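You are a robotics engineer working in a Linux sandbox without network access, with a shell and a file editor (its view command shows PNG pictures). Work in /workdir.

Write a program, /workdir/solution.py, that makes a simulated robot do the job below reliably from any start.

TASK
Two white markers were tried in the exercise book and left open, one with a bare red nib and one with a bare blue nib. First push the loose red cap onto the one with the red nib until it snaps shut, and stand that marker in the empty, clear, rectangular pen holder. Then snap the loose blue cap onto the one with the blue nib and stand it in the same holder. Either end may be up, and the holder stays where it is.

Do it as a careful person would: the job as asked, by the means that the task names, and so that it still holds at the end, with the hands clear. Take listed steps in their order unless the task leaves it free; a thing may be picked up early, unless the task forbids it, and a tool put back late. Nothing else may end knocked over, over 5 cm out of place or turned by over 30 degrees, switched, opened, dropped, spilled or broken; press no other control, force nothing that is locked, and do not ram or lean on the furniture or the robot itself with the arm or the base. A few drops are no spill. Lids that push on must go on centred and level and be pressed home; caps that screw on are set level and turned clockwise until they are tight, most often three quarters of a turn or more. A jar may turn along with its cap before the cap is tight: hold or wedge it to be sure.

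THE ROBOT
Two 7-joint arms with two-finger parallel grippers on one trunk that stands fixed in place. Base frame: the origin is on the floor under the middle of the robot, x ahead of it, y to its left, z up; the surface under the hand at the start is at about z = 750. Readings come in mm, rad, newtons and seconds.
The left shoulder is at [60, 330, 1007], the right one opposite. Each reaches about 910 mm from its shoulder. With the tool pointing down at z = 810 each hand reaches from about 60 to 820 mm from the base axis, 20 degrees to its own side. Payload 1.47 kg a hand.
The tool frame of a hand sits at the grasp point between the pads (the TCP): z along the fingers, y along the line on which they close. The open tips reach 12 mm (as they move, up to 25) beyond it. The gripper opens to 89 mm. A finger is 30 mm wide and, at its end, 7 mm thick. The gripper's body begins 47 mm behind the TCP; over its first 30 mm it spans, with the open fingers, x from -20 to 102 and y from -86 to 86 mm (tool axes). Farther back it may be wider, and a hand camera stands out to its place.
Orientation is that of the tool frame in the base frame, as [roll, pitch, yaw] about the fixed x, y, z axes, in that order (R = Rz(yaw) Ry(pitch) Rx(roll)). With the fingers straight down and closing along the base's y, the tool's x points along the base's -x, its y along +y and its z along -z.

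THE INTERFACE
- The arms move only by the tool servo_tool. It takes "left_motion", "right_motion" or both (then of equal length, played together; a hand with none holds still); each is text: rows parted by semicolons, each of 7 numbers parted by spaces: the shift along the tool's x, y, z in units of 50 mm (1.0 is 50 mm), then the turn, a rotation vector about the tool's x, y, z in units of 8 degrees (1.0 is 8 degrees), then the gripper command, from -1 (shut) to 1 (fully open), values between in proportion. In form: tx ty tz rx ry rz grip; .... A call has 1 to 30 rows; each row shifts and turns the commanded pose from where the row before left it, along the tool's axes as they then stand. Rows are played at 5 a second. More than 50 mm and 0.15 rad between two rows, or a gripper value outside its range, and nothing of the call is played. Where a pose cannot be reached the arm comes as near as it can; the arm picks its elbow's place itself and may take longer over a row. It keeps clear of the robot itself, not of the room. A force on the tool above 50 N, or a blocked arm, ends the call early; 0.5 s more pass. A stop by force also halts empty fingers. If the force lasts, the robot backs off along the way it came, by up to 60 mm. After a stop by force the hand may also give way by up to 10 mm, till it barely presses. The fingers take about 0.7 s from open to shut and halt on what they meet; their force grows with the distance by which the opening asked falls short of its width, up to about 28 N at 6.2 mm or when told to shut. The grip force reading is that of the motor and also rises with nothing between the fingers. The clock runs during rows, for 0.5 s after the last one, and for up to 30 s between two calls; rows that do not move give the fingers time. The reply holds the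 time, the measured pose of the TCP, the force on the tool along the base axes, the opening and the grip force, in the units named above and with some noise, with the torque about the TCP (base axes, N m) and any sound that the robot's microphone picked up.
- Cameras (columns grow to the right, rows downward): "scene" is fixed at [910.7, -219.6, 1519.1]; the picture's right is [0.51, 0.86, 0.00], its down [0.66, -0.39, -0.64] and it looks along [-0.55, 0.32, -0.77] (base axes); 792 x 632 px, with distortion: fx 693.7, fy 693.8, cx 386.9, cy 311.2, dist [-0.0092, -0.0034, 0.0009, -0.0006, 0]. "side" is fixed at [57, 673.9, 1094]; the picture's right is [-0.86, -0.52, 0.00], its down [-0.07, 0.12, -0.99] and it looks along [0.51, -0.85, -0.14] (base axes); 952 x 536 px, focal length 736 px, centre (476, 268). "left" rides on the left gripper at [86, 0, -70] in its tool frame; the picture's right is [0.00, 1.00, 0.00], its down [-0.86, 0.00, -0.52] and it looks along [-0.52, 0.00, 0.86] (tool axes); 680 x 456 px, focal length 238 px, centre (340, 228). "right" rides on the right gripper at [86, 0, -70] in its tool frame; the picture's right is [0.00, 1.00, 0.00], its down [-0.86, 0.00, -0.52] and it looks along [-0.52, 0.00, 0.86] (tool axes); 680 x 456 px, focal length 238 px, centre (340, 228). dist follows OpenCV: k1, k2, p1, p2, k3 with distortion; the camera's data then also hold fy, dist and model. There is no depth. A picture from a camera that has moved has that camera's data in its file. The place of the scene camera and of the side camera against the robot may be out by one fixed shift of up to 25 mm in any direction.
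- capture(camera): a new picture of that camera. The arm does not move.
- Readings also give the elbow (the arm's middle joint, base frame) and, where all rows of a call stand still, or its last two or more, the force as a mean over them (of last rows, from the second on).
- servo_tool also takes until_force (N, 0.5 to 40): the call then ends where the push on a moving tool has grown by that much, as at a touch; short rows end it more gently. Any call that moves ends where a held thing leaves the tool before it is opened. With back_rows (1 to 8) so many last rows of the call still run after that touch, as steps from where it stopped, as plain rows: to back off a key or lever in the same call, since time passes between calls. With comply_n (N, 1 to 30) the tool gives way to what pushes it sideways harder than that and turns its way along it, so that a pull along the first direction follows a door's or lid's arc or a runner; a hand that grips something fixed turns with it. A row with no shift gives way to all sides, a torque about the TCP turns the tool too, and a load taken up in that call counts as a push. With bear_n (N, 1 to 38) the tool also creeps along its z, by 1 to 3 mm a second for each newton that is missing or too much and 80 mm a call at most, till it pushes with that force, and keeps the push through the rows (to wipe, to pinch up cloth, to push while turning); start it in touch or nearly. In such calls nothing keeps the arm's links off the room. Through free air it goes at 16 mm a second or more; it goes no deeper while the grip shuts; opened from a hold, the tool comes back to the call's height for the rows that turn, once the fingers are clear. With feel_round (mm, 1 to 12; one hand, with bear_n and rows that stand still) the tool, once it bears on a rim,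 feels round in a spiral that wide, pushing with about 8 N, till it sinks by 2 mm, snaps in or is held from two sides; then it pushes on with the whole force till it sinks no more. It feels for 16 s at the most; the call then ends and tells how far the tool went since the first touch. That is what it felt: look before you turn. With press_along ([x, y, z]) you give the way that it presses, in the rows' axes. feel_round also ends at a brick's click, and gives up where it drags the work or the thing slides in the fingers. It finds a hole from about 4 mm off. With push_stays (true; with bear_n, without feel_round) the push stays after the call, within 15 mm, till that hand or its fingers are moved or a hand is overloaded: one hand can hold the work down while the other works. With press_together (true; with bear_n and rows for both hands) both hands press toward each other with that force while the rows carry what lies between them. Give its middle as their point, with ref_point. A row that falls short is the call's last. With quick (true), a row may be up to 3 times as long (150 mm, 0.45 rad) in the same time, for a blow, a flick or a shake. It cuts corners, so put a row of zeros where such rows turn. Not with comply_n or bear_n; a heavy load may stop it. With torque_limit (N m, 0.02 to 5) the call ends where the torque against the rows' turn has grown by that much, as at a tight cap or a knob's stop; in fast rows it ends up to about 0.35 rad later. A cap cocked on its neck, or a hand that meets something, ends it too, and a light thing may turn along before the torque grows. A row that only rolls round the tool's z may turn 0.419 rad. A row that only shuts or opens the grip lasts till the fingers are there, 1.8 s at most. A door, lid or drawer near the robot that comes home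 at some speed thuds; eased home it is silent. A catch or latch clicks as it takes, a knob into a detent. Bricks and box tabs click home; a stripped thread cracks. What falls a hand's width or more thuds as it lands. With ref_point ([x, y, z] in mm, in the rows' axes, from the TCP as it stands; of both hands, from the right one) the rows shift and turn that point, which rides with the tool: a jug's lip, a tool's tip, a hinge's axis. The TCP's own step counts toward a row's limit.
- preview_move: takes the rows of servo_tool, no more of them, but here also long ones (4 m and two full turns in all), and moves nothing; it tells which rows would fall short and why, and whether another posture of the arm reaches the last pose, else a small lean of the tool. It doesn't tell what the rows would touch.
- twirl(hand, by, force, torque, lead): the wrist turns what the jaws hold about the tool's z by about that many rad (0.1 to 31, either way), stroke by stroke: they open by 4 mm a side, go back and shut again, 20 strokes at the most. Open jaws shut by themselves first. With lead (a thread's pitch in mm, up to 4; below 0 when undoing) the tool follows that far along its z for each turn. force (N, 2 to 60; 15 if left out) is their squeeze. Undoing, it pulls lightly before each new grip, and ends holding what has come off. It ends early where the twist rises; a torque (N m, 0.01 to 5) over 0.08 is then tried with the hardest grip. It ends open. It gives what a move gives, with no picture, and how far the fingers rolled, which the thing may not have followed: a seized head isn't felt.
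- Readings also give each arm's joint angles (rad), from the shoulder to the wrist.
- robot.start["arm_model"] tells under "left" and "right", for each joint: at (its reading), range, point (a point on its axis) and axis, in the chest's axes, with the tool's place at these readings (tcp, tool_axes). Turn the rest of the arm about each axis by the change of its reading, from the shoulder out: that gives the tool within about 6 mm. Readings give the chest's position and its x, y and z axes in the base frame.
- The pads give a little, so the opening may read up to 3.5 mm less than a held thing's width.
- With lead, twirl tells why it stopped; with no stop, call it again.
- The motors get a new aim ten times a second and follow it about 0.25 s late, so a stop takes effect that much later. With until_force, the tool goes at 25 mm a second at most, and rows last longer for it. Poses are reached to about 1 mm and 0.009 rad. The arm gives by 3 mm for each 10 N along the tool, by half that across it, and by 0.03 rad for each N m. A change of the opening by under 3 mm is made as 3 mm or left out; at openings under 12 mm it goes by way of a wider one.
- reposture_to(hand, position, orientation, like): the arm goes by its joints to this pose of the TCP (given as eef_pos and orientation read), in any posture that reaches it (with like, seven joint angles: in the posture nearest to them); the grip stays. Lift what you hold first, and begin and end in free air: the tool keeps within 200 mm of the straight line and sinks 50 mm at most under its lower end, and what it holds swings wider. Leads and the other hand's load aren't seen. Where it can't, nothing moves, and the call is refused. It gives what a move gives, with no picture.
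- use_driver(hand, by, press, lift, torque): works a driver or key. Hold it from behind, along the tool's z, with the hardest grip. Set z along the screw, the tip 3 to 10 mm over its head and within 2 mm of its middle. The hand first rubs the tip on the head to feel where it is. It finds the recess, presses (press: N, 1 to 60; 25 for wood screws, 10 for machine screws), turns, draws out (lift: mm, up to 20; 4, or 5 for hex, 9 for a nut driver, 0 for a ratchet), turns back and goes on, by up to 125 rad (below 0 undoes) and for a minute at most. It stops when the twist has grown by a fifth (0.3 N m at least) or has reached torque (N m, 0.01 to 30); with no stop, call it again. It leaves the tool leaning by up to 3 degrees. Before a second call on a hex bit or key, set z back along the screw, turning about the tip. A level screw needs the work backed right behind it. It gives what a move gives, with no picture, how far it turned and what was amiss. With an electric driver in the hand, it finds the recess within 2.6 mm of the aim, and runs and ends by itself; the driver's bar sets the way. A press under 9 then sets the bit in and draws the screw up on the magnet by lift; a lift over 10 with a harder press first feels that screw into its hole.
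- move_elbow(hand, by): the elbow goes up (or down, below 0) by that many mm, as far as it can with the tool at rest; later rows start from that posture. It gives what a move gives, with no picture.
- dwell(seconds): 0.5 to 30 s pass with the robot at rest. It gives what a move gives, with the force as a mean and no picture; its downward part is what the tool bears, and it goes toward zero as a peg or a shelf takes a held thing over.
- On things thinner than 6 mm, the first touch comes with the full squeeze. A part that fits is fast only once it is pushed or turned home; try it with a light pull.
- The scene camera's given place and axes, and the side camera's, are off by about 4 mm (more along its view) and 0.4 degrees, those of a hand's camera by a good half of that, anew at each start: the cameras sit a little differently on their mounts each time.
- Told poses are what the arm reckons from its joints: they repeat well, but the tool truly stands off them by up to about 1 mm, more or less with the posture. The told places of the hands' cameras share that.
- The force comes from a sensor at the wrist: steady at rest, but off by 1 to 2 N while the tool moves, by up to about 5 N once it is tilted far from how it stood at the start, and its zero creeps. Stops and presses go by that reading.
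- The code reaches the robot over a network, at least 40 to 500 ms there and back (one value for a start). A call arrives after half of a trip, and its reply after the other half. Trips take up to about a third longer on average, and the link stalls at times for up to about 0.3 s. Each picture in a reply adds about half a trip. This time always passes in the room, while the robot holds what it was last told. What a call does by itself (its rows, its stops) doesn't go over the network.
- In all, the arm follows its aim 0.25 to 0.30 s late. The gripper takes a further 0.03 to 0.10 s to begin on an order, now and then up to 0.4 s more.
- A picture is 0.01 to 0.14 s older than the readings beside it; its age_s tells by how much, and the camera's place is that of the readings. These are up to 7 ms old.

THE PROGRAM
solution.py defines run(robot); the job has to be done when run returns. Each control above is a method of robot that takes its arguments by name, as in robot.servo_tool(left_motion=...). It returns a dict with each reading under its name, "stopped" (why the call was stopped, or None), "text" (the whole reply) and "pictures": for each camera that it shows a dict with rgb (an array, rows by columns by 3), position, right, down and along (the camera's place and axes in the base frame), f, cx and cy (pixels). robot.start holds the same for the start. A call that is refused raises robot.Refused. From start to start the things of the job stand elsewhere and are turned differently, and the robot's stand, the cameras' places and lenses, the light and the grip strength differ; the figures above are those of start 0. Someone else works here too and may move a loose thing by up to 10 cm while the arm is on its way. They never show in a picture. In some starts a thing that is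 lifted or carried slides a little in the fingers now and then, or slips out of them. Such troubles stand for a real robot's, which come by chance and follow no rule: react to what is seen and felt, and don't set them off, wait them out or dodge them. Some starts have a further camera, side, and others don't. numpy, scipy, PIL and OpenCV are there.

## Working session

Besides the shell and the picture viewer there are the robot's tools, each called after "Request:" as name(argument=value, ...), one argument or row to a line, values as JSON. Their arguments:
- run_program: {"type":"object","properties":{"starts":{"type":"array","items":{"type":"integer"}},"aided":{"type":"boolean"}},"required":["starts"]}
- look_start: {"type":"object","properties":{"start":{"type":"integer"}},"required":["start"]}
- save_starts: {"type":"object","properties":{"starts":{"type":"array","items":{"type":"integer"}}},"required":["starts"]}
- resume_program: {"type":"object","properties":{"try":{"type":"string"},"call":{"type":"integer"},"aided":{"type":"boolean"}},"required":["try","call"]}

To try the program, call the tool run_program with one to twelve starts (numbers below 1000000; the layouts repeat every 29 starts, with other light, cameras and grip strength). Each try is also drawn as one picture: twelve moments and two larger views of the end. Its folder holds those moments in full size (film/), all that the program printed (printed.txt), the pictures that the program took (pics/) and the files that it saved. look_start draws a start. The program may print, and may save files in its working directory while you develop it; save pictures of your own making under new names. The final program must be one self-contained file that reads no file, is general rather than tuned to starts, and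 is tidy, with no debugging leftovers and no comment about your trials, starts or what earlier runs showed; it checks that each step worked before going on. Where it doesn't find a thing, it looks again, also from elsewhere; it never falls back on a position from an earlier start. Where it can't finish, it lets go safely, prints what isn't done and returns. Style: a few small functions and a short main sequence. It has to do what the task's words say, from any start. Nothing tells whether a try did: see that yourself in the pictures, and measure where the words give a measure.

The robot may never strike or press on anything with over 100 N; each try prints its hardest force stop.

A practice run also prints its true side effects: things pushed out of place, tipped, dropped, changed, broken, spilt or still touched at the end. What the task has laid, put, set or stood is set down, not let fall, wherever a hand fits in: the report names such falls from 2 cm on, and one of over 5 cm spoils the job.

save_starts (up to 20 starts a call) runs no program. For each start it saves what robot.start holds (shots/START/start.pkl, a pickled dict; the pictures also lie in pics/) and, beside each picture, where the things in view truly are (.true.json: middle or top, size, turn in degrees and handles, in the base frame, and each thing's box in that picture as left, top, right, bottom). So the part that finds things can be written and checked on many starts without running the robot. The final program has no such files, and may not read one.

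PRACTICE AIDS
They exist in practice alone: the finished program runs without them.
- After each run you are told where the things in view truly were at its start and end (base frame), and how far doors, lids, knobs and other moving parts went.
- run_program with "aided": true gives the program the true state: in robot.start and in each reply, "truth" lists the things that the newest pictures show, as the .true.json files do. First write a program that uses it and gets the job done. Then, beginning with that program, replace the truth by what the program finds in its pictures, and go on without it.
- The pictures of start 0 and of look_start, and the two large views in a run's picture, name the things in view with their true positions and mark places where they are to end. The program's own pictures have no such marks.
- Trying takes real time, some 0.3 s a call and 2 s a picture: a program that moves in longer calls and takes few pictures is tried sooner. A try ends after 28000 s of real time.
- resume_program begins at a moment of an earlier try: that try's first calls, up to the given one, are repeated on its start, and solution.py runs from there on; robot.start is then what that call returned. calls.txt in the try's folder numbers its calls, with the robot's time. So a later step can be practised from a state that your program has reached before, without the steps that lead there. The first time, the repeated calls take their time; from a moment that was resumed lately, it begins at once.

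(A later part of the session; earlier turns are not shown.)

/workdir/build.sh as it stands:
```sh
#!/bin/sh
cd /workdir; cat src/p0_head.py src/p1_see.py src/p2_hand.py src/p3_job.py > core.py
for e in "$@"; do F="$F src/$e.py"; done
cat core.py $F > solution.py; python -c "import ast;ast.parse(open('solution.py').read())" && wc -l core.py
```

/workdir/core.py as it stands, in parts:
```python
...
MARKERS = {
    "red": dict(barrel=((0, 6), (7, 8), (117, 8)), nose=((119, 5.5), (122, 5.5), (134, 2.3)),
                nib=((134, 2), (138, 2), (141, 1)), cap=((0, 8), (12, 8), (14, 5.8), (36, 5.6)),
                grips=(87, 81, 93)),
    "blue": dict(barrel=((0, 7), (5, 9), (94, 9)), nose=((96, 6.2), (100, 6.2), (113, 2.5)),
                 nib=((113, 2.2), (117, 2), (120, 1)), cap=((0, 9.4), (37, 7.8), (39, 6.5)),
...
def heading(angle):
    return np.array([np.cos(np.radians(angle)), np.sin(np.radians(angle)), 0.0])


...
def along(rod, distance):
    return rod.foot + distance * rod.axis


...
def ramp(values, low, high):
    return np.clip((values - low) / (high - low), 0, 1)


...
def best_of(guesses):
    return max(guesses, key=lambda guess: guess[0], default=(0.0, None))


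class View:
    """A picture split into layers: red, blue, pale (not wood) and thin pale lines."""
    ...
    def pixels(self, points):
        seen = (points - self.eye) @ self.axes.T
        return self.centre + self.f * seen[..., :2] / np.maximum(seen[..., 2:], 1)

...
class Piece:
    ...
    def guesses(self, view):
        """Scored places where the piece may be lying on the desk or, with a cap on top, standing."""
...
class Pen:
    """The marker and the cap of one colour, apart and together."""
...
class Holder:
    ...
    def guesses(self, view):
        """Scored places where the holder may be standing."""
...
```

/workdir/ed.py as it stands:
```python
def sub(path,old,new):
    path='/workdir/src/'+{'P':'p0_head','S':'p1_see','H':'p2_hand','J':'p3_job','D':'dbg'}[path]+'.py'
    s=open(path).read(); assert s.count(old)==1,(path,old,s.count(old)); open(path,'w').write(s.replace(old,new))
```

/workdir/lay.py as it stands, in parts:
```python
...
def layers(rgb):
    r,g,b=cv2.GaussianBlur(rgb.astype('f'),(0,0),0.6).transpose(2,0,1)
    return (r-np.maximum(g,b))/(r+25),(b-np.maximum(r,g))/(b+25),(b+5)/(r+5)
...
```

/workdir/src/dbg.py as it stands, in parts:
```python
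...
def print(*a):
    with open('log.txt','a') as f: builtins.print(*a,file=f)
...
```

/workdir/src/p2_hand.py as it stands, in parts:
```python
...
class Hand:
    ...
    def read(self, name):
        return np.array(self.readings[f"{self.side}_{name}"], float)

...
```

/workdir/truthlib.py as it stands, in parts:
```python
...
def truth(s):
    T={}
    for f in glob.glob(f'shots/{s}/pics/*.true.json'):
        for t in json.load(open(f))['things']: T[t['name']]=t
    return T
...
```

View /workdir/runs/037_start114/pics/011_right.png

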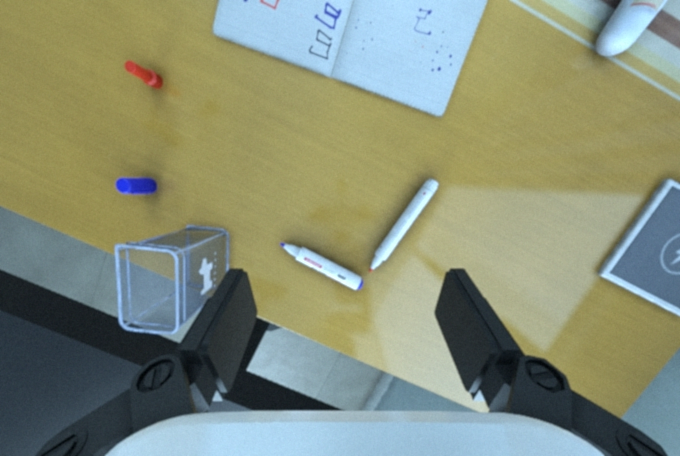

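```bash
cd /workdir && cat > d114b.py <<'EOF'
import json,cv2,glob,pickle,numpy as np
from core import *
np.set_printoptions(precision=2,suppress=True,linewidth=200)
def load(n):
    j=json.load(open(n[:-4]+'.json')); j['rgb']=cv2.imread(n)[...,::-1]
    return View(j,np.array(j['position']),np.array([j[k] for k in('right','down','along')])),j
tiles=[]
for k in ('011','041','060','085','090'):
    v,j=load(f'runs/037_start114/pics/{k}_right.png')
    u,w=v.pixels(np.array([[454.4,-184.3,758.]]))[0].round().astype(int)
    r,g,b=cv2.GaussianBlur(j['rgb'].astype('float32'),(0,0),0.6).transpose(2,0,1)
    q=(r-np.maximum(g,b))/(r+25)
    print(k); print(q[w-5:w+6,u-5:u+6])
    tiles.append(cv2.resize(j['rgb'][w-20:w+20,u-20:u+20],None,fx=6,fy=6,interpolation=cv2.INTER_NEAREST))
cv2.imwrite('t114.png',np.hstack(tiles)[...,::-1])
EOF
python3 d114b.py; ls; ls shots | wc -l; ls runs | wc -l
```

```text
011
[[ 0.05  0.05  0.05  0.05  0.02 -0.04 -0.16 -0.24 -0.25 -0.21 -0.18]
 [ 0.05  0.05  0.05  0.05  0.03 -0.03 -0.14 -0.22 -0.21 -0.19 -0.18]
 [ 0.05  0.05  0.06  0.07  0.06  0.03 -0.08 -0.16 -0.16 -0.17 -0.15]
 [ 0.05  0.06  0.07  0.1   0.13  0.12  0.03 -0.06 -0.1  -0.1  -0.08]
 [ 0.05  0.06  0.08  0.13  0.2   0.22  0.16  0.07 -0.   -0.03 -0.03]
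 [ 0.04  0.05  0.08  0.15  0.23  0.26  0.22  0.13  0.05  0.01  0.  ]
 [ 0.04  0.04  0.08  0.14  0.2   0.23  0.19  0.12  0.06  0.03  0.01]
 [ 0.04  0.04  0.06  0.1   0.13  0.14  0.12  0.08  0.04  0.02  0.01]
 [ 0.03  0.03  0.04  0.06  0.07  0.07  0.06  0.04  0.02  0.01  0.01]
 [ 0.03  0.02  0.03  0.03  0.03  0.03  0.03  0.02  0.01  0.01  0.  ]
 [ 0.02  0.02  0.02  0.02  0.02  0.01  0.01  0.01  0.01  0.01  0.01]]
041
[[ 0.02  0.02  0.02 -0.   -0.07 -0.19 -0.28 -0.29 -0.26 -0.23 -0.21]
 [ 0.02  0.01  0.01 -0.01 -0.06 -0.18 -0.25 -0.27 -0.24 -0.21 -0.17]
 [ 0.02  0.01  0.02  0.02 -0.02 -0.12 -0.19 -0.21 -0.2  -0.16 -0.09]
 [ 0.02  0.03  0.05  0.07  0.06 -0.01 -0.08 -0.12 -0.12 -0.07 -0.05]
 [ 0.03  0.04  0.07  0.13  0.17  0.16  0.08  0.02 -0.01 -0.02 -0.  ]
 [ 0.04  0.05  0.09  0.17  0.24  0.26  0.21  0.13  0.06  0.03  0.03]
 [ 0.03  0.05  0.1   0.18  0.25  0.28  0.24  0.17  0.09  0.05  0.03]
 [ 0.04  0.05  0.1   0.17  0.22  0.24  0.21  0.15  0.09  0.05  0.04]
 [ 0.03  0.04  0.08  0.12  0.15  0.16  0.14  0.1   0.07  0.05  0.04]
 [ 0.03  0.03  0.05  0.07  0.09  0.1   0.08  0.07  0.06  0.05  0.04]
 [ 0.03  0.03  0.04  0.05  0.06  0.06  0.05  0.05  0.04  0.03  0.03]]
060
[[ 0.04  0.04  0.03 -0.01 -0.09 -0.22 -0.3  -0.31 -0.28 -0.25 -0.21]
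 [ 0.04  0.04  0.03 -0.01 -0.07 -0.2  -0.27 -0.29 -0.26 -0.22 -0.14]
 [ 0.04  0.04  0.03  0.02 -0.02 -0.13 -0.2  -0.23 -0.21 -0.14 -0.08]
 [ 0.04  0.04  0.05  0.08  0.08  0.01 -0.07 -0.11 -0.1  -0.06 -0.03]
 [ 0.04  0.06  0.09  0.14  0.19  0.17  0.1   0.04  0.01 -0.    0.01]
 [ 0.04  0.06  0.1   0.18  0.25  0.27  0.2   0.12  0.07  0.05  0.04]
 [ 0.04  0.05  0.1   0.17  0.25  0.27  0.21  0.14  0.08  0.06  0.05]
 [ 0.04  0.05  0.09  0.14  0.2   0.21  0.17  0.11  0.07  0.05  0.04]
 [ 0.03  0.04  0.06  0.1   0.13  0.13  0.1   0.07  0.06  0.05  0.04]
 [ 0.04  0.03  0.04  0.06  0.07  0.07  0.06  0.05  0.05  0.05  0.04]
 [ 0.03  0.03  0.03  0.04  0.04  0.04  0.05  0.04  0.05  0.04  0.04]]
085
[[ 0.03  0.04  0.04  0.03 -0.03 -0.11 -0.22 -0.27 -0.27 -0.25 -0.24]
 [ 0.03  0.03  0.04  0.03  0.   -0.06 -0.15 -0.2  -0.22 -0.22 -0.21]
 [ 0.02  0.03  0.04  0.05  0.06  0.05 -0.04 -0.1  -0.15 -0.18 -0.16]
 [ 0.03  0.04  0.06  0.1   0.16  0.2   0.13  0.04 -0.03 -0.07 -0.06]
 [ 0.03  0.04  0.07  0.14  0.25  0.32  0.31  0.23  0.12  0.04 -0.  ]
 [ 0.04  0.05  0.09  0.18  0.3   0.38  0.37  0.29  0.19  0.09  0.04]
 [ 0.04  0.05  0.1   0.2   0.31  0.37  0.34  0.27  0.19  0.11  0.06]
 [ 0.04  0.06  0.1   0.18  0.27  0.3   0.28  0.21  0.14  0.09  0.06]
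 [ 0.03  0.04  0.08  0.14  0.2   0.22  0.19  0.14  0.09  0.06  0.05]
 [ 0.03  0.04  0.06  0.09  0.13  0.14  0.12  0.09  0.06  0.05  0.05]
 [ 0.03  0.04  0.05  0.06  0.08  0.08  0.07  0.06  0.05  0.04  0.04]]
090
[[ 0.04  0.03  0.02  0.   -0.04 -0.13 -0.24 -0.28 -0.29 -0.27 -0.23]
 [ 0.04  0.04  0.03  0.02 -0.01 -0.09 -0.18 -0.23 -0.24 -0.22 -0.15]
 [ 0.04  0.05  0.05  0.06  0.06  0.02 -0.07 -0.12 -0.14 -0.12 -0.06]
 [ 0.04  0.05  0.06  0.1   0.15  0.16  0.09  0.03  0.   -0.02 -0.01]
 [ 0.03  0.05  0.07  0.14  0.23  0.27  0.24  0.17  0.09  0.04  0.02]
 [ 0.04  0.05  0.08  0.16  0.25  0.3   0.28  0.21  0.13  0.07  0.04]
 [ 0.04  0.05  0.08  0.14  0.22  0.26  0.24  0.18  0.12  0.07  0.04]
 [ 0.03  0.04  0.07  0.11  0.16  0.19  0.18  0.14  0.09  0.05  0.04]
 [ 0.02  0.03  0.05  0.07  0.1   0.12  0.11  0.09  0.06  0.04  0.03]
 [ 0.03  0.03  0.04  0.05  0.06  0.07  0.07  0.06  0.04  0.04  0.04]
 [ 0.03  0.04  0.04  0.05  0.05  0.05  0.05  0.04  0.04  0.05  0.06]]
aided.py
aidlib.py
bf.py
bs.py
build.sh
cal.py
chk.py
core.py
cr.py
d114.py
d114b.py
e1.py
e2.py
e3.py
e4.py
e5.py
e6.py
e7.py
ed.py
ev.py
exp.py
explib.py
final_v1.py
final_v2.py
fp.py
grid.py
k2.py
k3.py
kin.py
lay.py
lev.py
lev2.py
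lev3.py
lg.sh
loghdr.py
m1.py
mc.py
mc2.py
mc3.py
mont.py
moved.py
moved2.py
off.py
pics
prof.py
rf.py
rf2.py
rf3.py
rf4.py
runs
shots
solution.py
src
src_v2
src_v3
src_v4
src_v5
start0
t1.py
t114.png
t2.py
t3.py
truthlib.py
v
29
135
```

View /workdir/t114.png

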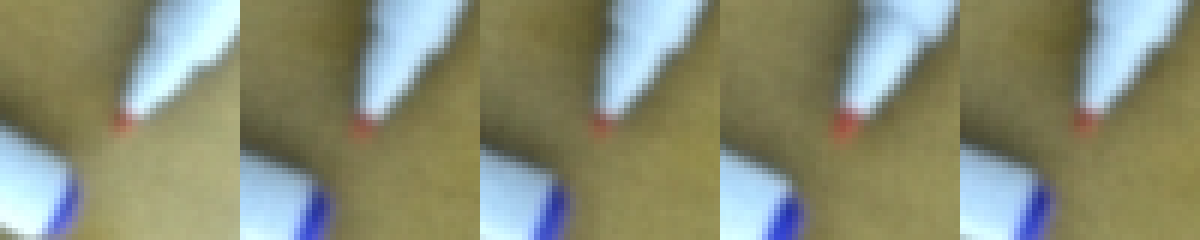

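```bash
cd /workdir && ls runs | tr '\n' ' ' && echo && ls shots/5 shots/5/* | head -30 && python3 - <<'EOF'
import json,glob
f=glob.glob('shots/27/**/*right*.true.json',recursive=True)
print(f)
t=json.load(open(f[0]))
print(json.dumps(t)[:1500])
EOF
cat truthlib.py | head -40; cat ev.py | head -60
```

```text
003_start19 004_start0 005_start0 006_start0 007_start0 008_start0 009_start0 010_start1 010_start13 010_start16 010_start17 010_start18 010_start19 010_start2 010_start3 010_start4 010_start5 010_start6 010_start7 011_start1 011_start22 011_start25 011_start28 011_start5 011_start8 012_start0 013_start11 013_start17 013_start19 013_start2 013_start3 013_start7 014_start16 014_start18 014_start20 014_start23 014_start24 014_start3 014_start6 014_start9 015_start16 016_start16 016_start18 016_start24 016_start6 017_start18 018_start11 019_start16 019_start21 019_start3 019_start4 019_start5 019_start6 020_start3 021_start4 022_start5 023_start16 023_start21 023_start24 023_start4 023_start6 023_start9 024_start0 024_start1 024_start10 024_start12 024_start14 024_start2 024_start25 024_start6 025_start0 025_start7 026_start3 026_start8 027_start11 027_start13 027_start15 027_start16 027_start17 027_start19 027_start4 027_start5 027_start6 027_start7 028_start6 028_start9 029_start19 029_start9 030_start58 030_start59 030_start60 030_start61 030_start66 030_start68 030_start70 030_start72 030_start76 030_start78 030_start79 030_start80 031_start81 031_start82 031_start83 031_start84 032_start6 032_start70 032_start82 032_start83 033_start101 033_start102 033_start103 033_start104 033_start105 033_start106 033_start107 033_start108 033_start109 033_start110 033_start111 033_start112 034_start101 035_start101 036_start106 037_start113 037_start114 037_start115 037_start116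 037_start117 037_start118 037_start119 037_start120 037_start121 037_start122 037_start123 037_start124 
shots/5/start.pkl

shots/5:
pics
start.pkl

shots/5/pics:
000_left.json
000_left.png
000_left.true.json
000_right.json
000_right.png
000_right.true.json
000_scene.json
000_scene.png
000_scene.true.json
000_side.json
000_side.png
000_side.true.json
['shots/27/pics/000_right.true.json']
{"time_s": 0.0, "things": [{"name": "red whiteboard marker", "centre": [520.0, -191.0, 758.0], "size": [16.0, 16.0, 141.0], "yaw": 117.0, "tilt": 90, "foot_top_z": [750.0, 766.0], "box": [319, 181, 331, 238]}, {"name": "pen holder", "centre": [372.0, 20.0, 801.0], "size": [84.0, 55.0, 102.0], "yaw": -161.0, "tilt": 0, "foot_top_z": [750.0, 852.0], "box": [414, 114, 472, 182]}, {"name": "blue big-tank marker", "centre": [433.0, -120.0, 759.0], "size": [18.0, 18.0, 120.0], "yaw": 86.0, "tilt": 90, "foot_top_z": [750.0, 768.0], "box": [329, 167, 387, 178]}, {"name": "blue big-tank marker cap", "centre": [430.0, 119.0, 769.0], "size": [20.0, 19.0, 39.0], "yaw": -90.0, "tilt": 0, "foot_top_z": [750.0, 789.0], "box": [470, 165, 488, 180]}, {"name": "red whiteboard marker cap", "centre": [550.0, 150.0, 768.0], "size": [16.0, 16.0, 36.0], "yaw": -90.0, "tilt": 0, "foot_top_z": [750.0, 786.0], "box": [468, 217, 482, 230]}]}
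import json,glob,pickle
def truth(s):
    T={}
    for f in glob.glob(f'shots/{s}/pics/*.true.json'):
        for t in json.load(open(f))['things']: T[t['name']]=t
    return T
def start(s): return pickle.load(open(f'shots/{s}/start.pkl','rb'))
import pickle,glob,time,sys
exec(open('src/old_p0.py').read()+open('src/old_p1.py').read())
np.set_printoptions(precision=1,suppress=True,linewidth=200)
N={'red':'red whiteboard marker','blue':'blue big-tank marker'}; YAW={'red':171.5,'blue':86}
S=(1,2,3,4,5,6,7,13,16,17,18,19)
def load(s,n):
    try: return pickle.load(open(f'runs/010_start{s}/{n}.pkl','rb'))
    except FileNotFoundError: return None
from truthlib import start
CAL={}
def pose(r,h): return np.array(r[h+'_eef_pos']),Rotation.from_euler('xyz',r[h+'_orientation']).as_matrix()
def V(s,D,h,extra=None):
    if (s,h) not in CAL:
        st=start(s); p,R=pose(st,h); pic=st['pictures'][h]; A=np.array([pic[k] for k in ('right','down','along')])@R
        CAL[s,h]=camera_place([pic]+([load(s,'s_'+h[0])['pic']] if extra is None else extra),(pic['position']-p)@R,A),A
    p,R=pose(D['read'],h); e,A=CAL[s,h]
    return View(D['pic'],p+R@e,A@R.T)
def top(g): return sorted(g,key=lambda x:-x[0])
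if __name__=='__main__':
  if 'h' in sys.argv[1]:
    for s in S:
        o=f'{s:2d}'
        for n in ('s_r','s_l','red_hc','red_hh','blue_hh','blue_end'):
            D=load(s,n)
            if not D: continue
            t=time.time(); sc,h=see_holder(V(s,D,'right' if n=='s_r' else 'left')); T=D['T']['pen holder']
            o+=' | %.2f %4.0f %4.0f %3.0f'%(sc,*(h.centre-T['centre'])[:2],wrap(2*(h.yaw-T['yaw']))/2)
        print(o,'%.1fs'%(time.time()-t))
  if 'm' in sys.argv[1]:
    for s in S:
      for p in PENS:
        o=f'{s:2d} {p.colour:4s}'
        for n in ('s_r',p.colour+'_hm',p.colour+'_lm'):
            D=load(s,n)
            if not D: continue
            t=time.time(); g=top(see_markers(V(s,D,'right'),p,False)); T=D['T'][N[p.colour]]
            if not g: o+=' | none'; continue
            sc,r=g[0]; o+=' | %.2f (%.2f n%2d) %4.1f %4.1f %4.1f'%(sc,g[1][0] if len(g)>1 else 0,len(g),*(r.end+r.axis*p.length/2-T['centre'])[:2],wrap(azimuth(-r.axis)-YAW[p.colour]))
        print(o,'%.1fs'%(time.time()-t))
  if 'c' in sys.argv[1]:
    for s in S:
      for p in PENS:
        o=f'{s:2d} {p.colour:4s}'
        for n in ('s_l',p.colour+'_hc',p.colour+'_lc'):
            D=load(s,n)
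            if not D: continue
            t=time.time(); g=top(see_caps(V(s,D,'left'),p)); T=D['T'][N[p.colour]+' cap']
            if not g: o+=' | none'; continue
            sc,r=g[0]; o+=' | %.2f (%.2f n%2d) %4.1f %4.1f %d'%(sc,g[1][0] if len(g)>1 else 0,len(g),*(r.end-T['centre'])[:2],r.axis[2])
        print(o,'%.1fs'%(time.time()-t))
  print(np.mean([v[0] for v in CAL.values()],0),np.std([v[0] for v in CAL.values()],0))
```

```bash
cd /workdir && cat > stat.py <<'EOF'
import json,cv2,glob,pickle,re,numpy as np
from core import *
from truthlib import truth
np.set_printoptions(precision=2,suppress=True,linewidth=200)
def load(n):
    j=json.load(open(n[:-4]+'.json')); j['rgb']=cv2.imread(n)[...,::-1]
    return View(j,np.array(j['position']),np.array([j[k] for k in('right','down','along')])),j
done={}
for d in sorted(glob.glob('runs/0[23]*_start*')):
    if int(d[5:8])>=23 and int(d[5:8]) not in (34,35,36,32,28,29): done[int(d.split('start')[1])]=d
N={'red':'red whiteboard marker','blue':'blue big-tank marker'}
for s,d in sorted(done.items()):
    T=truth(s%29)
    fs=[f for f in sorted(glob.glob(d+'/pics/*_right.png')) if not f.endswith('000_right.png')]
    if not fs: continue
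    v,j=load(fs[0])
    r,g,b=cv2.GaussianBlur(j['rgb'].astype('float32'),(0,0),0.6).transpose(2,0,1)
    q={'red':(r-np.maximum(g,b))/(r+25),'blue':(b-np.maximum(r,g))/(b+25)}
    wood=v.lit&(v.layers['pale']<0.5)
    body=j['rgb'][420:450,250:430].reshape(-1,3).mean(0)
    o=f'{s:4d} eye {v.eye[2]:.0f} body {body} wood {np.median(r[wood]):.0f} {np.median(g[wood]):.0f} {np.median(b[wood]):.0f} base {np.median(q["red"][wood]):.2f} p99 {np.quantile(q["red"][wood],.99):.2f}'
    for c in N:
        t=T[N[c]]; best=-1
        for a in range(0,360,3):
            u,w=v.pixels(np.array([t['centre']+heading(a)*(t['size'][2]/2-3)]))[0].round().astype(int)
        m=Pen(c,**MARKERS[c]).marker
        gs=[x for x in m.guesses(v) if np.linalg.norm(along(x[1],m.length/2)-t['centre'])<12]
        sc,rod=best_of(gs)
        if rod:
            u,w=v.pixels(along(rod,m.mark+1)[None])[0].round().astype(int)
            o+=f' | {c} sc {sc:.2f} peak {q[c][w-2:w+3,u-2:u+3].max():.2f}'
        else: o+=f' | {c} NONE'
    print(o)
EOF
mv stat.py stat1.py; python3 stat1.py
```

```text
   0 eye 1055 body [140.05 153.96 171.48] wood 161 142 90 base 0.10 p99 0.12 | red sc 0.61 peak 0.43 | blue sc 0.58 peak 0.54
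   1 eye 1055 body [169.14 186.6  203.89] wood 175 150 91 base 0.12 p99 0.14 | red sc 0.63 peak 0.41 | blue sc 0.62 peak 0.49
   2 eye 1055 body [155.52 173.06 182.85] wood 163 140 81 base 0.12 p99 0.14 | red sc 0.62 peak 0.45 | blue sc 0.68 peak 0.55
   3 eye 1055 body [154.91 179.76 200.49] wood 153 139 86 base 0.08 p99 0.10 | red sc 0.69 peak 0.46 | blue sc 0.69 peak 0.60
   4 eye 1055 body [217.9  226.54 232.88] wood 204 165 95 base 0.17 p99 0.18 | red sc 0.68 peak 0.52 | blue sc 0.68 peak 0.52
   5 eye 1056 body [166.5  185.28 200.89] wood 170 146 83 base 0.13 p99 0.14 | red sc 0.58 peak 0.42 | blue sc 0.57 peak 0.46
   6 eye 1055 body [149.68 167.13 181.79] wood 141 122 72 base 0.12 p99 0.14 | red sc 0.50 peak 0.34 | blue sc 0.53 peak 0.39
   7 eye 1055 body [176.54 191.62 207.02] wood 180 157 97 base 0.11 p99 0.13 | red sc 0.66 peak 0.45 | blue sc 0.62 peak 0.54
   8 eye 1056 body [154.81 169.14 185.5 ] wood 156 135 87 base 0.12 p99 0.15 | red sc 0.67 peak 0.47 | blue sc 0.63 peak 0.57
   9 eye 1055 body [187.26 205.93 220.51] wood 194 173 112 base 0.10 p99 0.12 | red sc 0.68 peak 0.47 | blue sc 0.66 peak 0.60
  10 eye 1054 body [176.12 197.61 221.01] wood 147 127 76 base 0.12 p99 0.14 | red sc 0.60 peak 0.40 | blue sc 0.64 peak 0.55
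  11 eye 1056 body [155.93 178.06 194.42] wood 145 129 79 base 0.09 p99 0.12 | red NONE | blue sc 0.48 peak 0.38
  12 eye 1055 body [159.38 172.11 185.56] wood 154 134 80 base 0.11 p99 0.14 | red sc 0.58 peak 0.40 | blue sc 0.53 peak 0.45
  13 eye 1054 body [160.18 173.88 180.14] wood 165 141 81 base 0.13 p99 0.15 | red sc 0.72 peak 0.46 | blue sc 0.66 peak 0.54
  14 eye 1054 body [168.32 185.23 199.39] wood 180 154 90 base 0.13 p99 0.15 | red sc 0.67 peak 0.50 | blue sc 0.69 peak 0.57
  15 eye 1053 body [153.74 194.44 230.69] wood 161 158 105 base 0.01 p99 0.04 | red sc 0.56 peak 0.39 | blue sc 0.64 peak 0.58
  16 eye 1054 body [138.07 151.73 166.5 ] wood 145 127 79 base 0.10 p99 0.14 | red sc 0.64 peak 0.45 | blue sc 0.65 peak 0.58
  17 eye 1056 body [152.3  168.44 186.15] wood 150 127 76 base 0.13 p99 0.15 | red sc 0.62 peak 0.45 | blue sc 0.68 peak 0.57
  19 eye 1055 body [73.47 80.28 86.29] wood 157 135 80 base 0.12 p99 0.15 | red sc 0.70 peak 0.48 | blue sc 0.67 peak 0.58
  21 eye 1055 body [149.89 162.38 172.1 ] wood 169 142 83 base 0.14 p99 0.16 | red sc 0.61 peak 0.43 | blue sc 0.61 peak 0.47
  24 eye 1054 body [143.82 160.7  176.89] wood 151 129 77 base 0.12 p99 0.15 | red sc 0.58 peak 0.40 | blue sc 0.57 peak 0.46
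  25 eye 1056 body [133.32 143.71 151.89] wood 151 130 76 base 0.11 p99 0.14 | red sc 0.62 peak 0.41 | blue sc 0.62 peak 0.50
  58 eye 1054 body [137.4  151.38 166.34] wood 137 116 69 base 0.13 p99 0.15 | red sc 0.64 peak 0.42 | blue sc 0.63 peak 0.53
  59 eye 1055 body [153.56 166.54 176.79] wood 159 139 84 base 0.11 p99 0.13 | red sc 0.56 peak 0.38 | blue sc 0.57 peak 0.50
  60 eye 1055 body [165.48 183.07 198.85] wood 170 150 93 base 0.10 p99 0.13 | red sc 0.49 peak 0.36 | blue sc 0.56 peak 0.48
  61 eye 1054 body [168.5  177.95 191.13] wood 167 138 82 base 0.15 p99 0.17 | red sc 0.68 peak 0.45 | blue sc 0.58 peak 0.48
  66 eye 1056 body [167.59 182.96 197.4 ] wood 157 137 85 base 0.11 p99 0.14 | red sc 0.69 peak 0.46 | blue sc 0.65 peak 0.57
  68 eye 1055 body [149.57 171.   186.02] wood 176 155 93 base 0.10 p99 0.14 | red sc 0.64 peak 0.40 | blue sc 0.64 peak 0.51
  70 eye 1055 body [190.58 207.47 214.49] wood 173 148 87 base 0.12 p99 0.14 | red sc 0.68 peak 0.45 | blue sc 0.64 peak 0.53
  72 eye 1055 body [163.81 181.18 197.39] wood 152 134 81 base 0.10 p99 0.12 | red sc 0.61 peak 0.44 | blue sc 0.65 peak 0.58
  76 eye 1054 body [131.26 147.31 158.11] wood 141 124 72 base 0.11 p99 0.12 | red sc 0.70 peak 0.47 | blue sc 0.69 peak 0.57
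  78 eye 1055 body [146.82 177.99 205.99] wood 150 141 90 base 0.05 p99 0.08 | red sc 0.55 peak 0.40 | blue sc 0.66 peak 0.58
  79 eye 1055 body [152.16 176.31 202.25] wood 133 120 73 base 0.09 p99 0.11 | red sc 0.60 peak 0.43 | blue sc 0.65 peak 0.56
  80 eye 1056 body [154.39 171.91 193.13] wood 148 129 82 base 0.11 p99 0.13 | red sc 0.58 peak 0.39 | blue sc 0.56 peak 0.48
  81 eye 1056 body [165.45 182.5  201.94] wood 172 147 92 base 0.12 p99 0.14 | red sc 0.62 peak 0.44 | blue sc 0.57 peak 0.52
  82 eye 1055 body [162.59 174.79 191.36] wood 152 125 79 base 0.15 p99 0.18 | red sc 0.66 peak 0.46 | blue sc 0.63 peak 0.53
  83 eye 1055 body [167.41 189.65 201.84] wood 172 158 98 base 0.07 p99 0.10 | red sc 0.66 peak 0.45 | blue sc 0.70 peak 0.59
  84 eye 1056 body [140.31 159.65 181.75] wood 142 125 80 base 0.10 p99 0.12 | red sc 0.57 peak 0.43 | blue sc 0.63 peak 0.58
 101 eye 1054 body [177.83 200.15 210.21] wood 155 137 79 base 0.10 p99 0.12 | red sc 0.65 peak 0.47 | blue sc 0.69 peak 0.56
 102 eye 1055 body [165.07 181.76 197.37] wood 158 139 85 base 0.10 p99 0.13 | red sc 0.63 peak 0.43 | blue sc 0.61 peak 0.55
 103 eye 1055 body [185.26 189.69 197.62] wood 183 147 84 base 0.17 p99 0.20 | red sc 0.68 peak 0.45 | blue sc 0.58 peak 0.45
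 104 eye 1055 body [139.15 158.43 174.05] wood 154 135 77 base 0.11 p99 0.13 | red sc 0.48 peak 0.32 | blue sc 0.58 peak 0.42
 105 eye 1056 body [157.01 180.62 202.05] wood 155 139 88 base 0.09 p99 0.11 | red sc 0.56 peak 0.39 | blue sc 0.58 peak 0.53
 106 eye 1054 body [200.25 211.07 229.15] wood 159 134 83 base 0.14 p99 0.16 | red sc 0.65 peak 0.45 | blue sc 0.59 peak 0.53
 107 eye 1054 body [125.45 143.54 160.17] wood 131 115 70 base 0.10 p99 0.12 | red sc 0.59 peak 0.39 | blue sc 0.61 peak 0.50
 108 eye 1055 body [171.01 182.69 195.79] wood 184 157 94 base 0.13 p99 0.16 | red sc 0.55 peak 0.38 | blue sc 0.60 peak 0.47
 109 eye 1055 body [142.17 159.56 168.32] wood 145 128 79 base 0.10 p99 0.13 | red sc 0.66 peak 0.42 | blue sc 0.63 peak 0.54
 110 eye 1056 body [168.81 176.28 185.89] wood 156 130 76 base 0.14 p99 0.16 | red sc 0.63 peak 0.41 | blue sc 0.52 peak 0.41
 111 eye 1055 body [148.27 157.78 165.61] wood 147 120 69 base 0.16 p99 0.19 | red sc 0.75 peak 0.51 | blue sc 0.70 peak 0.58
 112 eye 1054 body [147.01 158.98 166.96] wood 152 132 78 base 0.12 p99 0.14 | red sc 0.65 peak 0.45 | blue sc 0.67 peak 0.54
 113 eye 1056 body [127.43 139.33 146.88] wood 132 114 66 base 0.12 p99 0.14 | red sc 0.64 peak 0.46 | blue sc 0.68 peak 0.57
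 114 eye 1056 body [157.76 194.59 218.19] wood 149 143 89 base 0.03 p99 0.06 | red NONE | blue sc 0.49 peak 0.40
 115 eye 1056 body [165.01 184.5  201.34] wood 154 133 84 base 0.12 p99 0.15 | red sc 0.63 peak 0.42 | blue sc 0.61 peak 0.53
 116 eye 1055 body [153.36 171.81 189.04] wood 136 117 71 base 0.12 p99 0.14 | red sc 0.61 peak 0.39 | blue sc 0.53 peak 0.42
 117 eye 1054 body [102.07 114.08 122.7 ] wood 154 138 84 base 0.09 p99 0.11 | red sc 0.50 peak 0.33 | blue sc 0.56 peak 0.46
 118 eye 1056 body [171.46 207.1  222.59] wood 171 166 103 base 0.03 p99 0.04 | red NONE | blue sc 0.63 peak 0.56
 119 eye 1054 body [164.81 180.22 192.34] wood 180 153 86 base 0.13 p99 0.15 | red sc 0.69 peak 0.45 | blue sc 0.65 peak 0.54
 120 eye 1056 body [151.56 170.8  183.17] wood 140 122 75 base 0.11 p99 0.14 | red sc 0.62 peak 0.46 | blue sc 0.68 peak 0.54
 121 eye 1056 body [179.19 203.39 220.32] wood 165 146 89 base 0.10 p99 0.12 | red sc 0.61 peak 0.45 | blue sc 0.67 peak 0.58
 122 eye 1055 body [137.94 148.2  161.87] wood 152 129 76 base 0.13 p99 0.15 | red sc 0.49 peak 0.33 | blue sc 0.55 peak 0.43
 123 eye 1054 body [142.9  162.77 182.6 ] wood 142 125 77 base 0.10 p99 0.12 | red sc 0.65 peak 0.44 | blue sc 0.65 peak 0.58
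 124 eye 1055 body [137.12 145.92 150.85] wood 159 136 80 base 0.12 p99 0.15 | red sc 0.73 peak 0.49 | blue sc 0.70 peak 0.59
```

Request:
save_starts(
  starts=[300,301,302,303,304,305,306,307,308,309,310,311,312,313,314,315,316,317,318,319],
)

```text
shots/300: start.pkl, pics/000_scene.true.json, pics/000_right.true.json, pics/000_left.true.json, pics/000_side.true.json
shots/301: start.pkl, pics/000_scene.true.json, pics/000_right.true.json, pics/000_left.true.json, pics/000_side.true.json
shots/302: start.pkl, pics/000_scene.true.json, pics/000_right.true.json, pics/000_left.true.json, pics/000_side.true.json
shots/303: start.pkl, pics/000_scene.true.json, pics/000_right.true.json, pics/000_left.true.json, pics/000_side.true.json
shots/304: start.pkl, pics/000_scene.true.json, pics/000_right.true.json, pics/000_left.true.json, pics/000_side.true.json
shots/305: start.pkl, pics/000_scene.true.json, pics/000_right.true.json, pics/000_left.true.json, pics/000_side.true.json
shots/306: start.pkl, pics/000_scene.true.json, pics/000_right.true.json, pics/000_left.true.json, pics/000_side.true.json
shots/307: start.pkl, pics/000_scene.true.json, pics/000_right.true.json, pics/000_left.true.json, pics/000_side.true.json
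shots/308: start.pkl, pics/000_scene.true.json, pics/000_right.true.json, pics/000_left.true.json, pics/000_side.true.json
shots/309: start.pkl, pics/000_scene.true.json, pics/000_right.true.json, pics/000_left.true.json, pics/000_side.true.json
shots/310: start.pkl, pics/000_scene.true.json, pics/000_right.true.json, pics/000_left.true.json, pics/000_side.true.json
shots/311: start.pkl, pics/000_scene.true.json, pics/000_right.true.json, pics/000_left.true.json, pics/000_side.true.json
shots/312: start.pkl, pics/000_scene.true.json, pics/000_right.true.json, pics/000_left.true.json, pics/000_side.true.json
shots/313: start.pkl, pics/000_scene.true.json, pics/000_right.true.json, pics/000_left.true.json, pics/000_side.true.json
shots/314: start.pkl, pics/000_scene.true.json, pics/000_right.true.json, pics/000_left.true.json, pics/000_side.true.json
shots/315: start.pkl, pics/000_scene.true.json, pics/000_right.true.json, pics/000_left.true.json, pics/000_side.true.json
shots/316: start.pkl, pics/000_scene.true.json, pics/000_right.true.json, pics/000_left.true.json, pics/000_side.true.json
shots/317: start.pkl, pics/000_scene.true.json, pics/000_right.true.json, pics/000_left.true.json, pics/000_side.true.json
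shots/318: start.pkl, pics/000_scene.true.json, pics/000_right.true.json, pics/000_left.true.json, pics/000_side.true.json
shots/319: start.pkl, pics/000_scene.true.json, pics/000_right.true.json, pics/000_left.true.json, pics/000_side.true.json
```

```bash
cd /workdir && cp -r src src_v6 && cp core.py core_v2.py && python3 - <<'EOF'
from ed import sub
sub('S','''        red = ramp((r - np.maximum(g, b)) / (r + 25), 0.22, 0.52)
        blue = ramp((b - np.maximum(r, g)) / (b + 25), 0.2, 0.5)
''','''        pale, redness = ramp((b + 5) / (g + 5), 0.6, 1.0), (r - np.maximum(g, b)) / (r + 25)
        red = ramp(redness - np.median(redness[pale < 0.5]), 0.06, 0.38)     # redder than the wood
        blue = ramp((b - np.maximum(r, g)) / (b + 25), 0.2, 0.5)
''')
sub('S','''        self.layers = {"red": red, "blue": blue, "pale": ramp((b + 5) / (g + 5), 0.6, 1.0),
                       "lines": ramp(lines, 0.03, 0.3)}
''','''        self.layers = {"red": red, "blue": blue, "pale": pale, "lines": ramp(lines, 0.03, 0.3)}
''')
sub('S','(self.layers[colour] > 0.3)','(self.layers[colour] > 0.2)')
EOF
./build.sh; nproc; ls runs/*/v*_look_at.pkl | wc -l; ls runs/*/v*.pkl | sed 's/.*v[0-9]*_//' | sort | uniq -c
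cat > cmp.py <<'EOF'
import json,cv2,glob,pickle,sys,time,numpy as np
from multiprocessing import Pool
import core as new, core_v2 as old
from truthlib import truth
cv2.setNumThreads(1)
N={'red':'red whiteboard marker','blue':'blue big-tank marker'}
done={}
for d in sorted(glob.glob('runs/0[23]*_start*')):
    if int(d[5:8])>=23 and int(d[5:8]) not in (34,35,36,32,28,29): done[int(d.split('start')[1])]=d
def one(a):
    s,blur,cast=a; d=done[s]; T=truth(s%29); out=[]
    for side,kind in (('right','marker'),('left','cap')):
        f=[f for f in sorted(glob.glob(d+f'/pics/*_{side}.png')) if not f.endswith(f'000_{side}.png')][0]
        j=json.load(open(f[:-4]+'.json')); im=cv2.imread(f)[...,::-1].astype('float32')
        if blur: im=cv2.GaussianBlur(im,(0,0),blur)
        j['rgb']=np.clip(im*np.array(cast,'float32'),0,255).astype('uint8')
        for M in (old,new):
            v=M.View(j,np.array(j['position']),np.array([j[k] for k in('right','down','along')]))
            for c in N:
                p=getattr(M.Pen(c,**M.MARKERS[c]),kind); t=T.get(N[c]+(' cap' if kind=='cap' else ''))
                t0=time.process_time(); gs=list(p.guesses(v)); dt=time.process_time()-t0
                err=[np.linalg.norm(M.along(r,p.length/2)-t['centre']) for _,r in gs]
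                good=max([g[0] for g,e in zip(gs,err) if e<12],default=0); bad=max([g[0] for g,e in zip(gs,err) if e>=12],default=0)
                out.append((M.__name__,c,kind,s,good,bad,dt))
    return out
if __name__=='__main__':
  for blur,cast in ((0,(1,1,1)),(0.7,(0.9,1,1.06)),(0.7,(1.1,1,0.92))):
    R=sum(Pool().map(one,[(s,blur,cast) for s in done]),[])
    print('blur',blur,'cast',cast)
    for kind in ('marker','cap'):
      for c in N:
        for m in ('core_v2','core'):
            r=[x for x in R if x[:3]==(m,c,kind)]; g=np.array([x[4] for x in r]); b=np.array([x[5] for x in r])
            print(f'  {m:8s}{c:5s}{kind:7s} n {len(r)} true low',np.sort(g)[:5].round(2),'med %.2f'%np.median(g),'false high',np.sort(b)[-4:].round(2),'wrong',[x[3] for x in r if x[5]>x[4]],'t %.1f'%max(x[6] for x in r))
EOF
time python3 cmp.py
```

```text
936 core.py
2
1852
   1028 l_look_at.pkl
     58 l_pick.pkl
    181 l_put_cap_on.pkl
    130 l_stand_in_holder.pkl
     79 l_survey.pkl
    165 l_take.pkl
    824 r_look_at.pkl
     43 r_pick.pkl
    181 r_put_cap_on.pkl
    130 r_stand_in_holder.pkl
     79 r_survey.pkl
    133 r_take.pklmultiprocessing.pool.RemoteTraceback: 
"""
Traceback (most recent call last):
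  File "/workdir/cmp.py", line 22, in one
    err=[np.linalg.norm(M.along(r,p.length/2)-t['centre']) for _,r in gs]
                                              ~^^^^^^^^^^
TypeError: 'NoneType' object is not subscriptable
"""

The above exception was the direct cause of the following exception:

Traceback (most recent call last):
  File "/workdir/cmp.py", line 28, in <module>
    R=sum(Pool().map(one,[(s,blur,cast) for s in done]),[])
          ~~~~~~~~~~^^^^^^^^^^^^^^^^^^^^^^^^^^^^^^^^^^^
TypeError: 'NoneType' object is not subscriptable

real	0m12.473s
user	0m22.777s
sys	0m0.369s
```

```bash
cd /workdir && python3 - <<'EOF'
s=open('cmp.py').read()
s=s.replace("                t0=time.process_time()","                if t is None: continue\n                t0=time.process_time()")
open('cmp.py','w').write(s)
EOF
time python3 cmp.py
```

```text
blur 0 cast (1, 1, 1)
  core_v2 red  marker  n 62 true low [0.   0.   0.   0.48 0.49] med 0.62 false high [0.28 0.29 0.32 0.44] wrong [] t 0.4
  core    red  marker  n 62 true low [0.52 0.53 0.55 0.55 0.56] med 0.66 false high [0.3  0.31 0.32 0.33] wrong [] t 0.3
  core_v2 blue marker  n 62 true low [0.48 0.49 0.52 0.53 0.53] med 0.63 false high [0.36 0.4  0.41 0.43] wrong [] t 0.6
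  core    blue marker  n 62 true low [0.48 0.49 0.52 0.52 0.53] med 0.63 false high [0.39 0.4  0.41 0.43] wrong [] t 0.7
  core_v2 red  cap     n 50 true low [0.82 0.82 0.83 0.83 0.83] med 0.86 false high [0.62 0.62 0.64 0.66] wrong [] t 0.1
  core    red  cap     n 50 true low [0.84 0.84 0.84 0.85 0.86] med 0.88 false high [0.64 0.64 0.64 0.69] wrong [] t 0.1
  core_v2 blue cap     n 62 true low [0.75 0.87 0.88 0.88 0.89] med 0.92 false high [0.63 0.64 0.64 0.64] wrong [] t 0.1
  core    blue cap     n 62 true low [0.75 0.87 0.88 0.88 0.89] med 0.92 false high [0.63 0.64 0.64 0.64] wrong [] t 0.2
blur 0.7 cast (0.9, 1, 1.06)
  core_v2 red  marker  n 62 true low [0. 0. 0. 0. 0.] med 0.00 false high [0.24 0.31 0.4  0.42] wrong [1, 5, 58, 59, 116, 121] t 0.2
  core    red  marker  n 62 true low [0.45 0.46 0.47 0.47 0.5 ] med 0.60 false high [0.27 0.28 0.31 0.35] wrong [] t 0.3
  core_v2 blue marker  n 62 true low [0.43 0.44 0.49 0.49 0.49] med 0.58 false high [0.38 0.39 0.39 0.39] wrong [] t 0.6
  core    blue marker  n 62 true low [0.43 0.44 0.48 0.49 0.49] med 0.58 false high [0.39 0.39 0.39 0.39] wrong [] t 0.7
  core_v2 red  cap     n 50 true low [0.67 0.69 0.7  0.71 0.71] med 0.76 false high [0.55 0.56 0.58 0.61] wrong [] t 0.1
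  core    red  cap     n 50 true low [0.85 0.86 0.86 0.86 0.87] med 0.88 false high [0.64 0.64 0.66 0.66] wrong [] t 0.1
  core_v2 blue cap     n 62 true low [0.83 0.9  0.91 0.91 0.91] med 0.92 false high [0.63 0.64 0.65 0.65] wrong [] t 0.3
  core    blue cap     n 62 true low [0.83 0.9  0.91 0.91 0.91] med 0.92 false high [0.65 0.65 0.65 0.65] wrong [] t 0.2
blur 0.7 cast (1.1, 1, 0.92)
  core_v2 red  marker  n 62 true low [0.   0.   0.53 0.54 0.54] med 0.64 false high [0.31 0.32 0.33 0.43] wrong [] t 0.3
  core    red  marker  n 62 true low [0.48 0.5  0.5  0.5  0.5 ] med 0.61 false high [0.29 0.3  0.31 0.33] wrong [] t 0.3
  core_v2 blue marker  n 62 true low [0.   0.   0.   0.   0.35] med 0.48 false high [0.31 0.34 0.36 0.39] wrong [60, 122] t 0.6
  core    blue marker  n 62 true low [0.   0.32 0.35 0.35 0.36] med 0.49 false high [0.28 0.3  0.34 0.4 ] wrong [] t 0.5
  core_v2 red  cap     n 50 true low [0.83 0.84 0.84 0.84 0.85] med 0.86 false high [0.64 0.65 0.67 0.68] wrong [] t 0.1
  core    red  cap     n 50 true low [0.79 0.79 0.8  0.8  0.8 ] med 0.83 false high [0.61 0.62 0.63 0.69] wrong [] t 0.1
  core_v2 blue cap     n 62 true low [0.59 0.76 0.78 0.8  0.81] med 0.86 false high [0.59 0.59 0.6  0.61] wrong [] t 0.0
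  core    blue cap     n 62 true low [0.59 0.76 0.77 0.8  0.8 ] med 0.86 false high [0.59 0.59 0.6  0.61] wrong [] t 0.0
real	1m20.508s
user	2m35.449s
sys	0m1.195s
```

```bash
cd /workdir && python3 - <<'EOF'
from ed import sub
sub('S','''        pale, redness = ramp((b + 5) / (g + 5), 0.6, 1.0), (r - np.maximum(g, b)) / (r + 25)
        red = ramp(redness - np.median(redness[pale < 0.5]), 0.06, 0.38)     # redder than the wood
        blue = ramp((b - np.maximum(r, g)) / (b + 25), 0.2, 0.5)
''','''        pale = ramp((b + 5) / (g + 5), 0.6, 1.0)
        redness, blueness = (r - np.maximum(g, b)) / (r + 25), (b - np.maximum(r, g)) / (b + 25)
        red = ramp(redness - np.median(redness[pale < 0.5]), 0.06, 0.38)       # redder than the wood
        blue = ramp(blueness - np.median(blueness[pale > 0.9]), 0.13, 0.43)    # bluer than white and grey
''')
EOF
./build.sh; python3 cmp.py | grep -v ' red '
python3 - <<'EOF'
import glob,pickle,numpy as np,cv2
M=[]
for f in sorted(glob.glob('runs/03[012]_*/v*.pkl'))[::4]:
    p=pickle.load(open(f,'rb'))
    r,g,b=cv2.GaussianBlur(p['pic']['rgb'].astype('float32'),(0,0),0.6).transpose(2,0,1)
    pale=np.clip(((b+5)/(g+5)-.6)/.4,0,1)
    M.append((np.median(((r-np.maximum(g,b))/(r+25))[pale<.5]),np.median(((b-np.maximum(r,g))/(b+25))[pale>.9]),(pale<.5).mean(),(pale>.9).mean()))
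print(len(M)); print(np.quantile(M,[0,.05,.5,.95,1],axis=0).round(3))
EOF
```

```text
937 core.py
blur 0 cast (1, 1, 1)
  core_v2 blue marker  n 62 true low [0.48 0.49 0.52 0.53 0.53] med 0.63 false high [0.36 0.4  0.41 0.43] wrong [] t 0.5
  core    blue marker  n 62 true low [0.47 0.49 0.53 0.54 0.54] med 0.63 false high [0.38 0.39 0.4  0.41] wrong [] t 0.6
  core_v2 blue cap     n 62 true low [0.75 0.87 0.88 0.88 0.89] med 0.92 false high [0.63 0.64 0.64 0.64] wrong [] t 0.1
  core    blue cap     n 62 true low [0.88 0.89 0.89 0.89 0.89] med 0.92 false high [0.63 0.64 0.64 0.64] wrong [] t 0.3
blur 0.7 cast (0.9, 1, 1.06)
  core_v2 blue marker  n 62 true low [0.43 0.44 0.49 0.49 0.49] med 0.58 false high [0.38 0.39 0.39 0.39] wrong [] t 0.5
  core    blue marker  n 62 true low [0.36 0.41 0.45 0.46 0.46] med 0.55 false high [0.36 0.37 0.38 0.39] wrong [] t 0.5
  core_v2 blue cap     n 62 true low [0.83 0.9  0.91 0.91 0.91] med 0.92 false high [0.63 0.64 0.65 0.65] wrong [] t 0.3
  core    blue cap     n 62 true low [0.89 0.89 0.89 0.89 0.9 ] med 0.92 false high [0.64 0.64 0.65 0.67] wrong [] t 0.2
blur 0.7 cast (1.1, 1, 0.92)
  core_v2 blue marker  n 62 true low [0.   0.   0.   0.   0.35] med 0.48 false high [0.31 0.34 0.36 0.39] wrong [60, 122] t 0.6
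  core    blue marker  n 62 true low [0.41 0.43 0.43 0.43 0.43] med 0.54 false high [0.29 0.3  0.31 0.43] wrong [] t 0.5
  core_v2 blue cap     n 62 true low [0.59 0.76 0.78 0.8  0.81] med 0.86 false high [0.59 0.59 0.6  0.61] wrong [] t 0.0
  core    blue cap     n 62 true low [0.77 0.78 0.86 0.86 0.87] med 0.90 false high [0.62 0.62 0.62 0.63] wrong [] t 0.2
160
[[0.05  0.005 0.166 0.253]
 [0.073 0.024 0.196 0.297]
 [0.107 0.063 0.431 0.451]
 [0.146 0.101 0.571 0.733]
 [0.156 0.108 0.679 0.771]]
```

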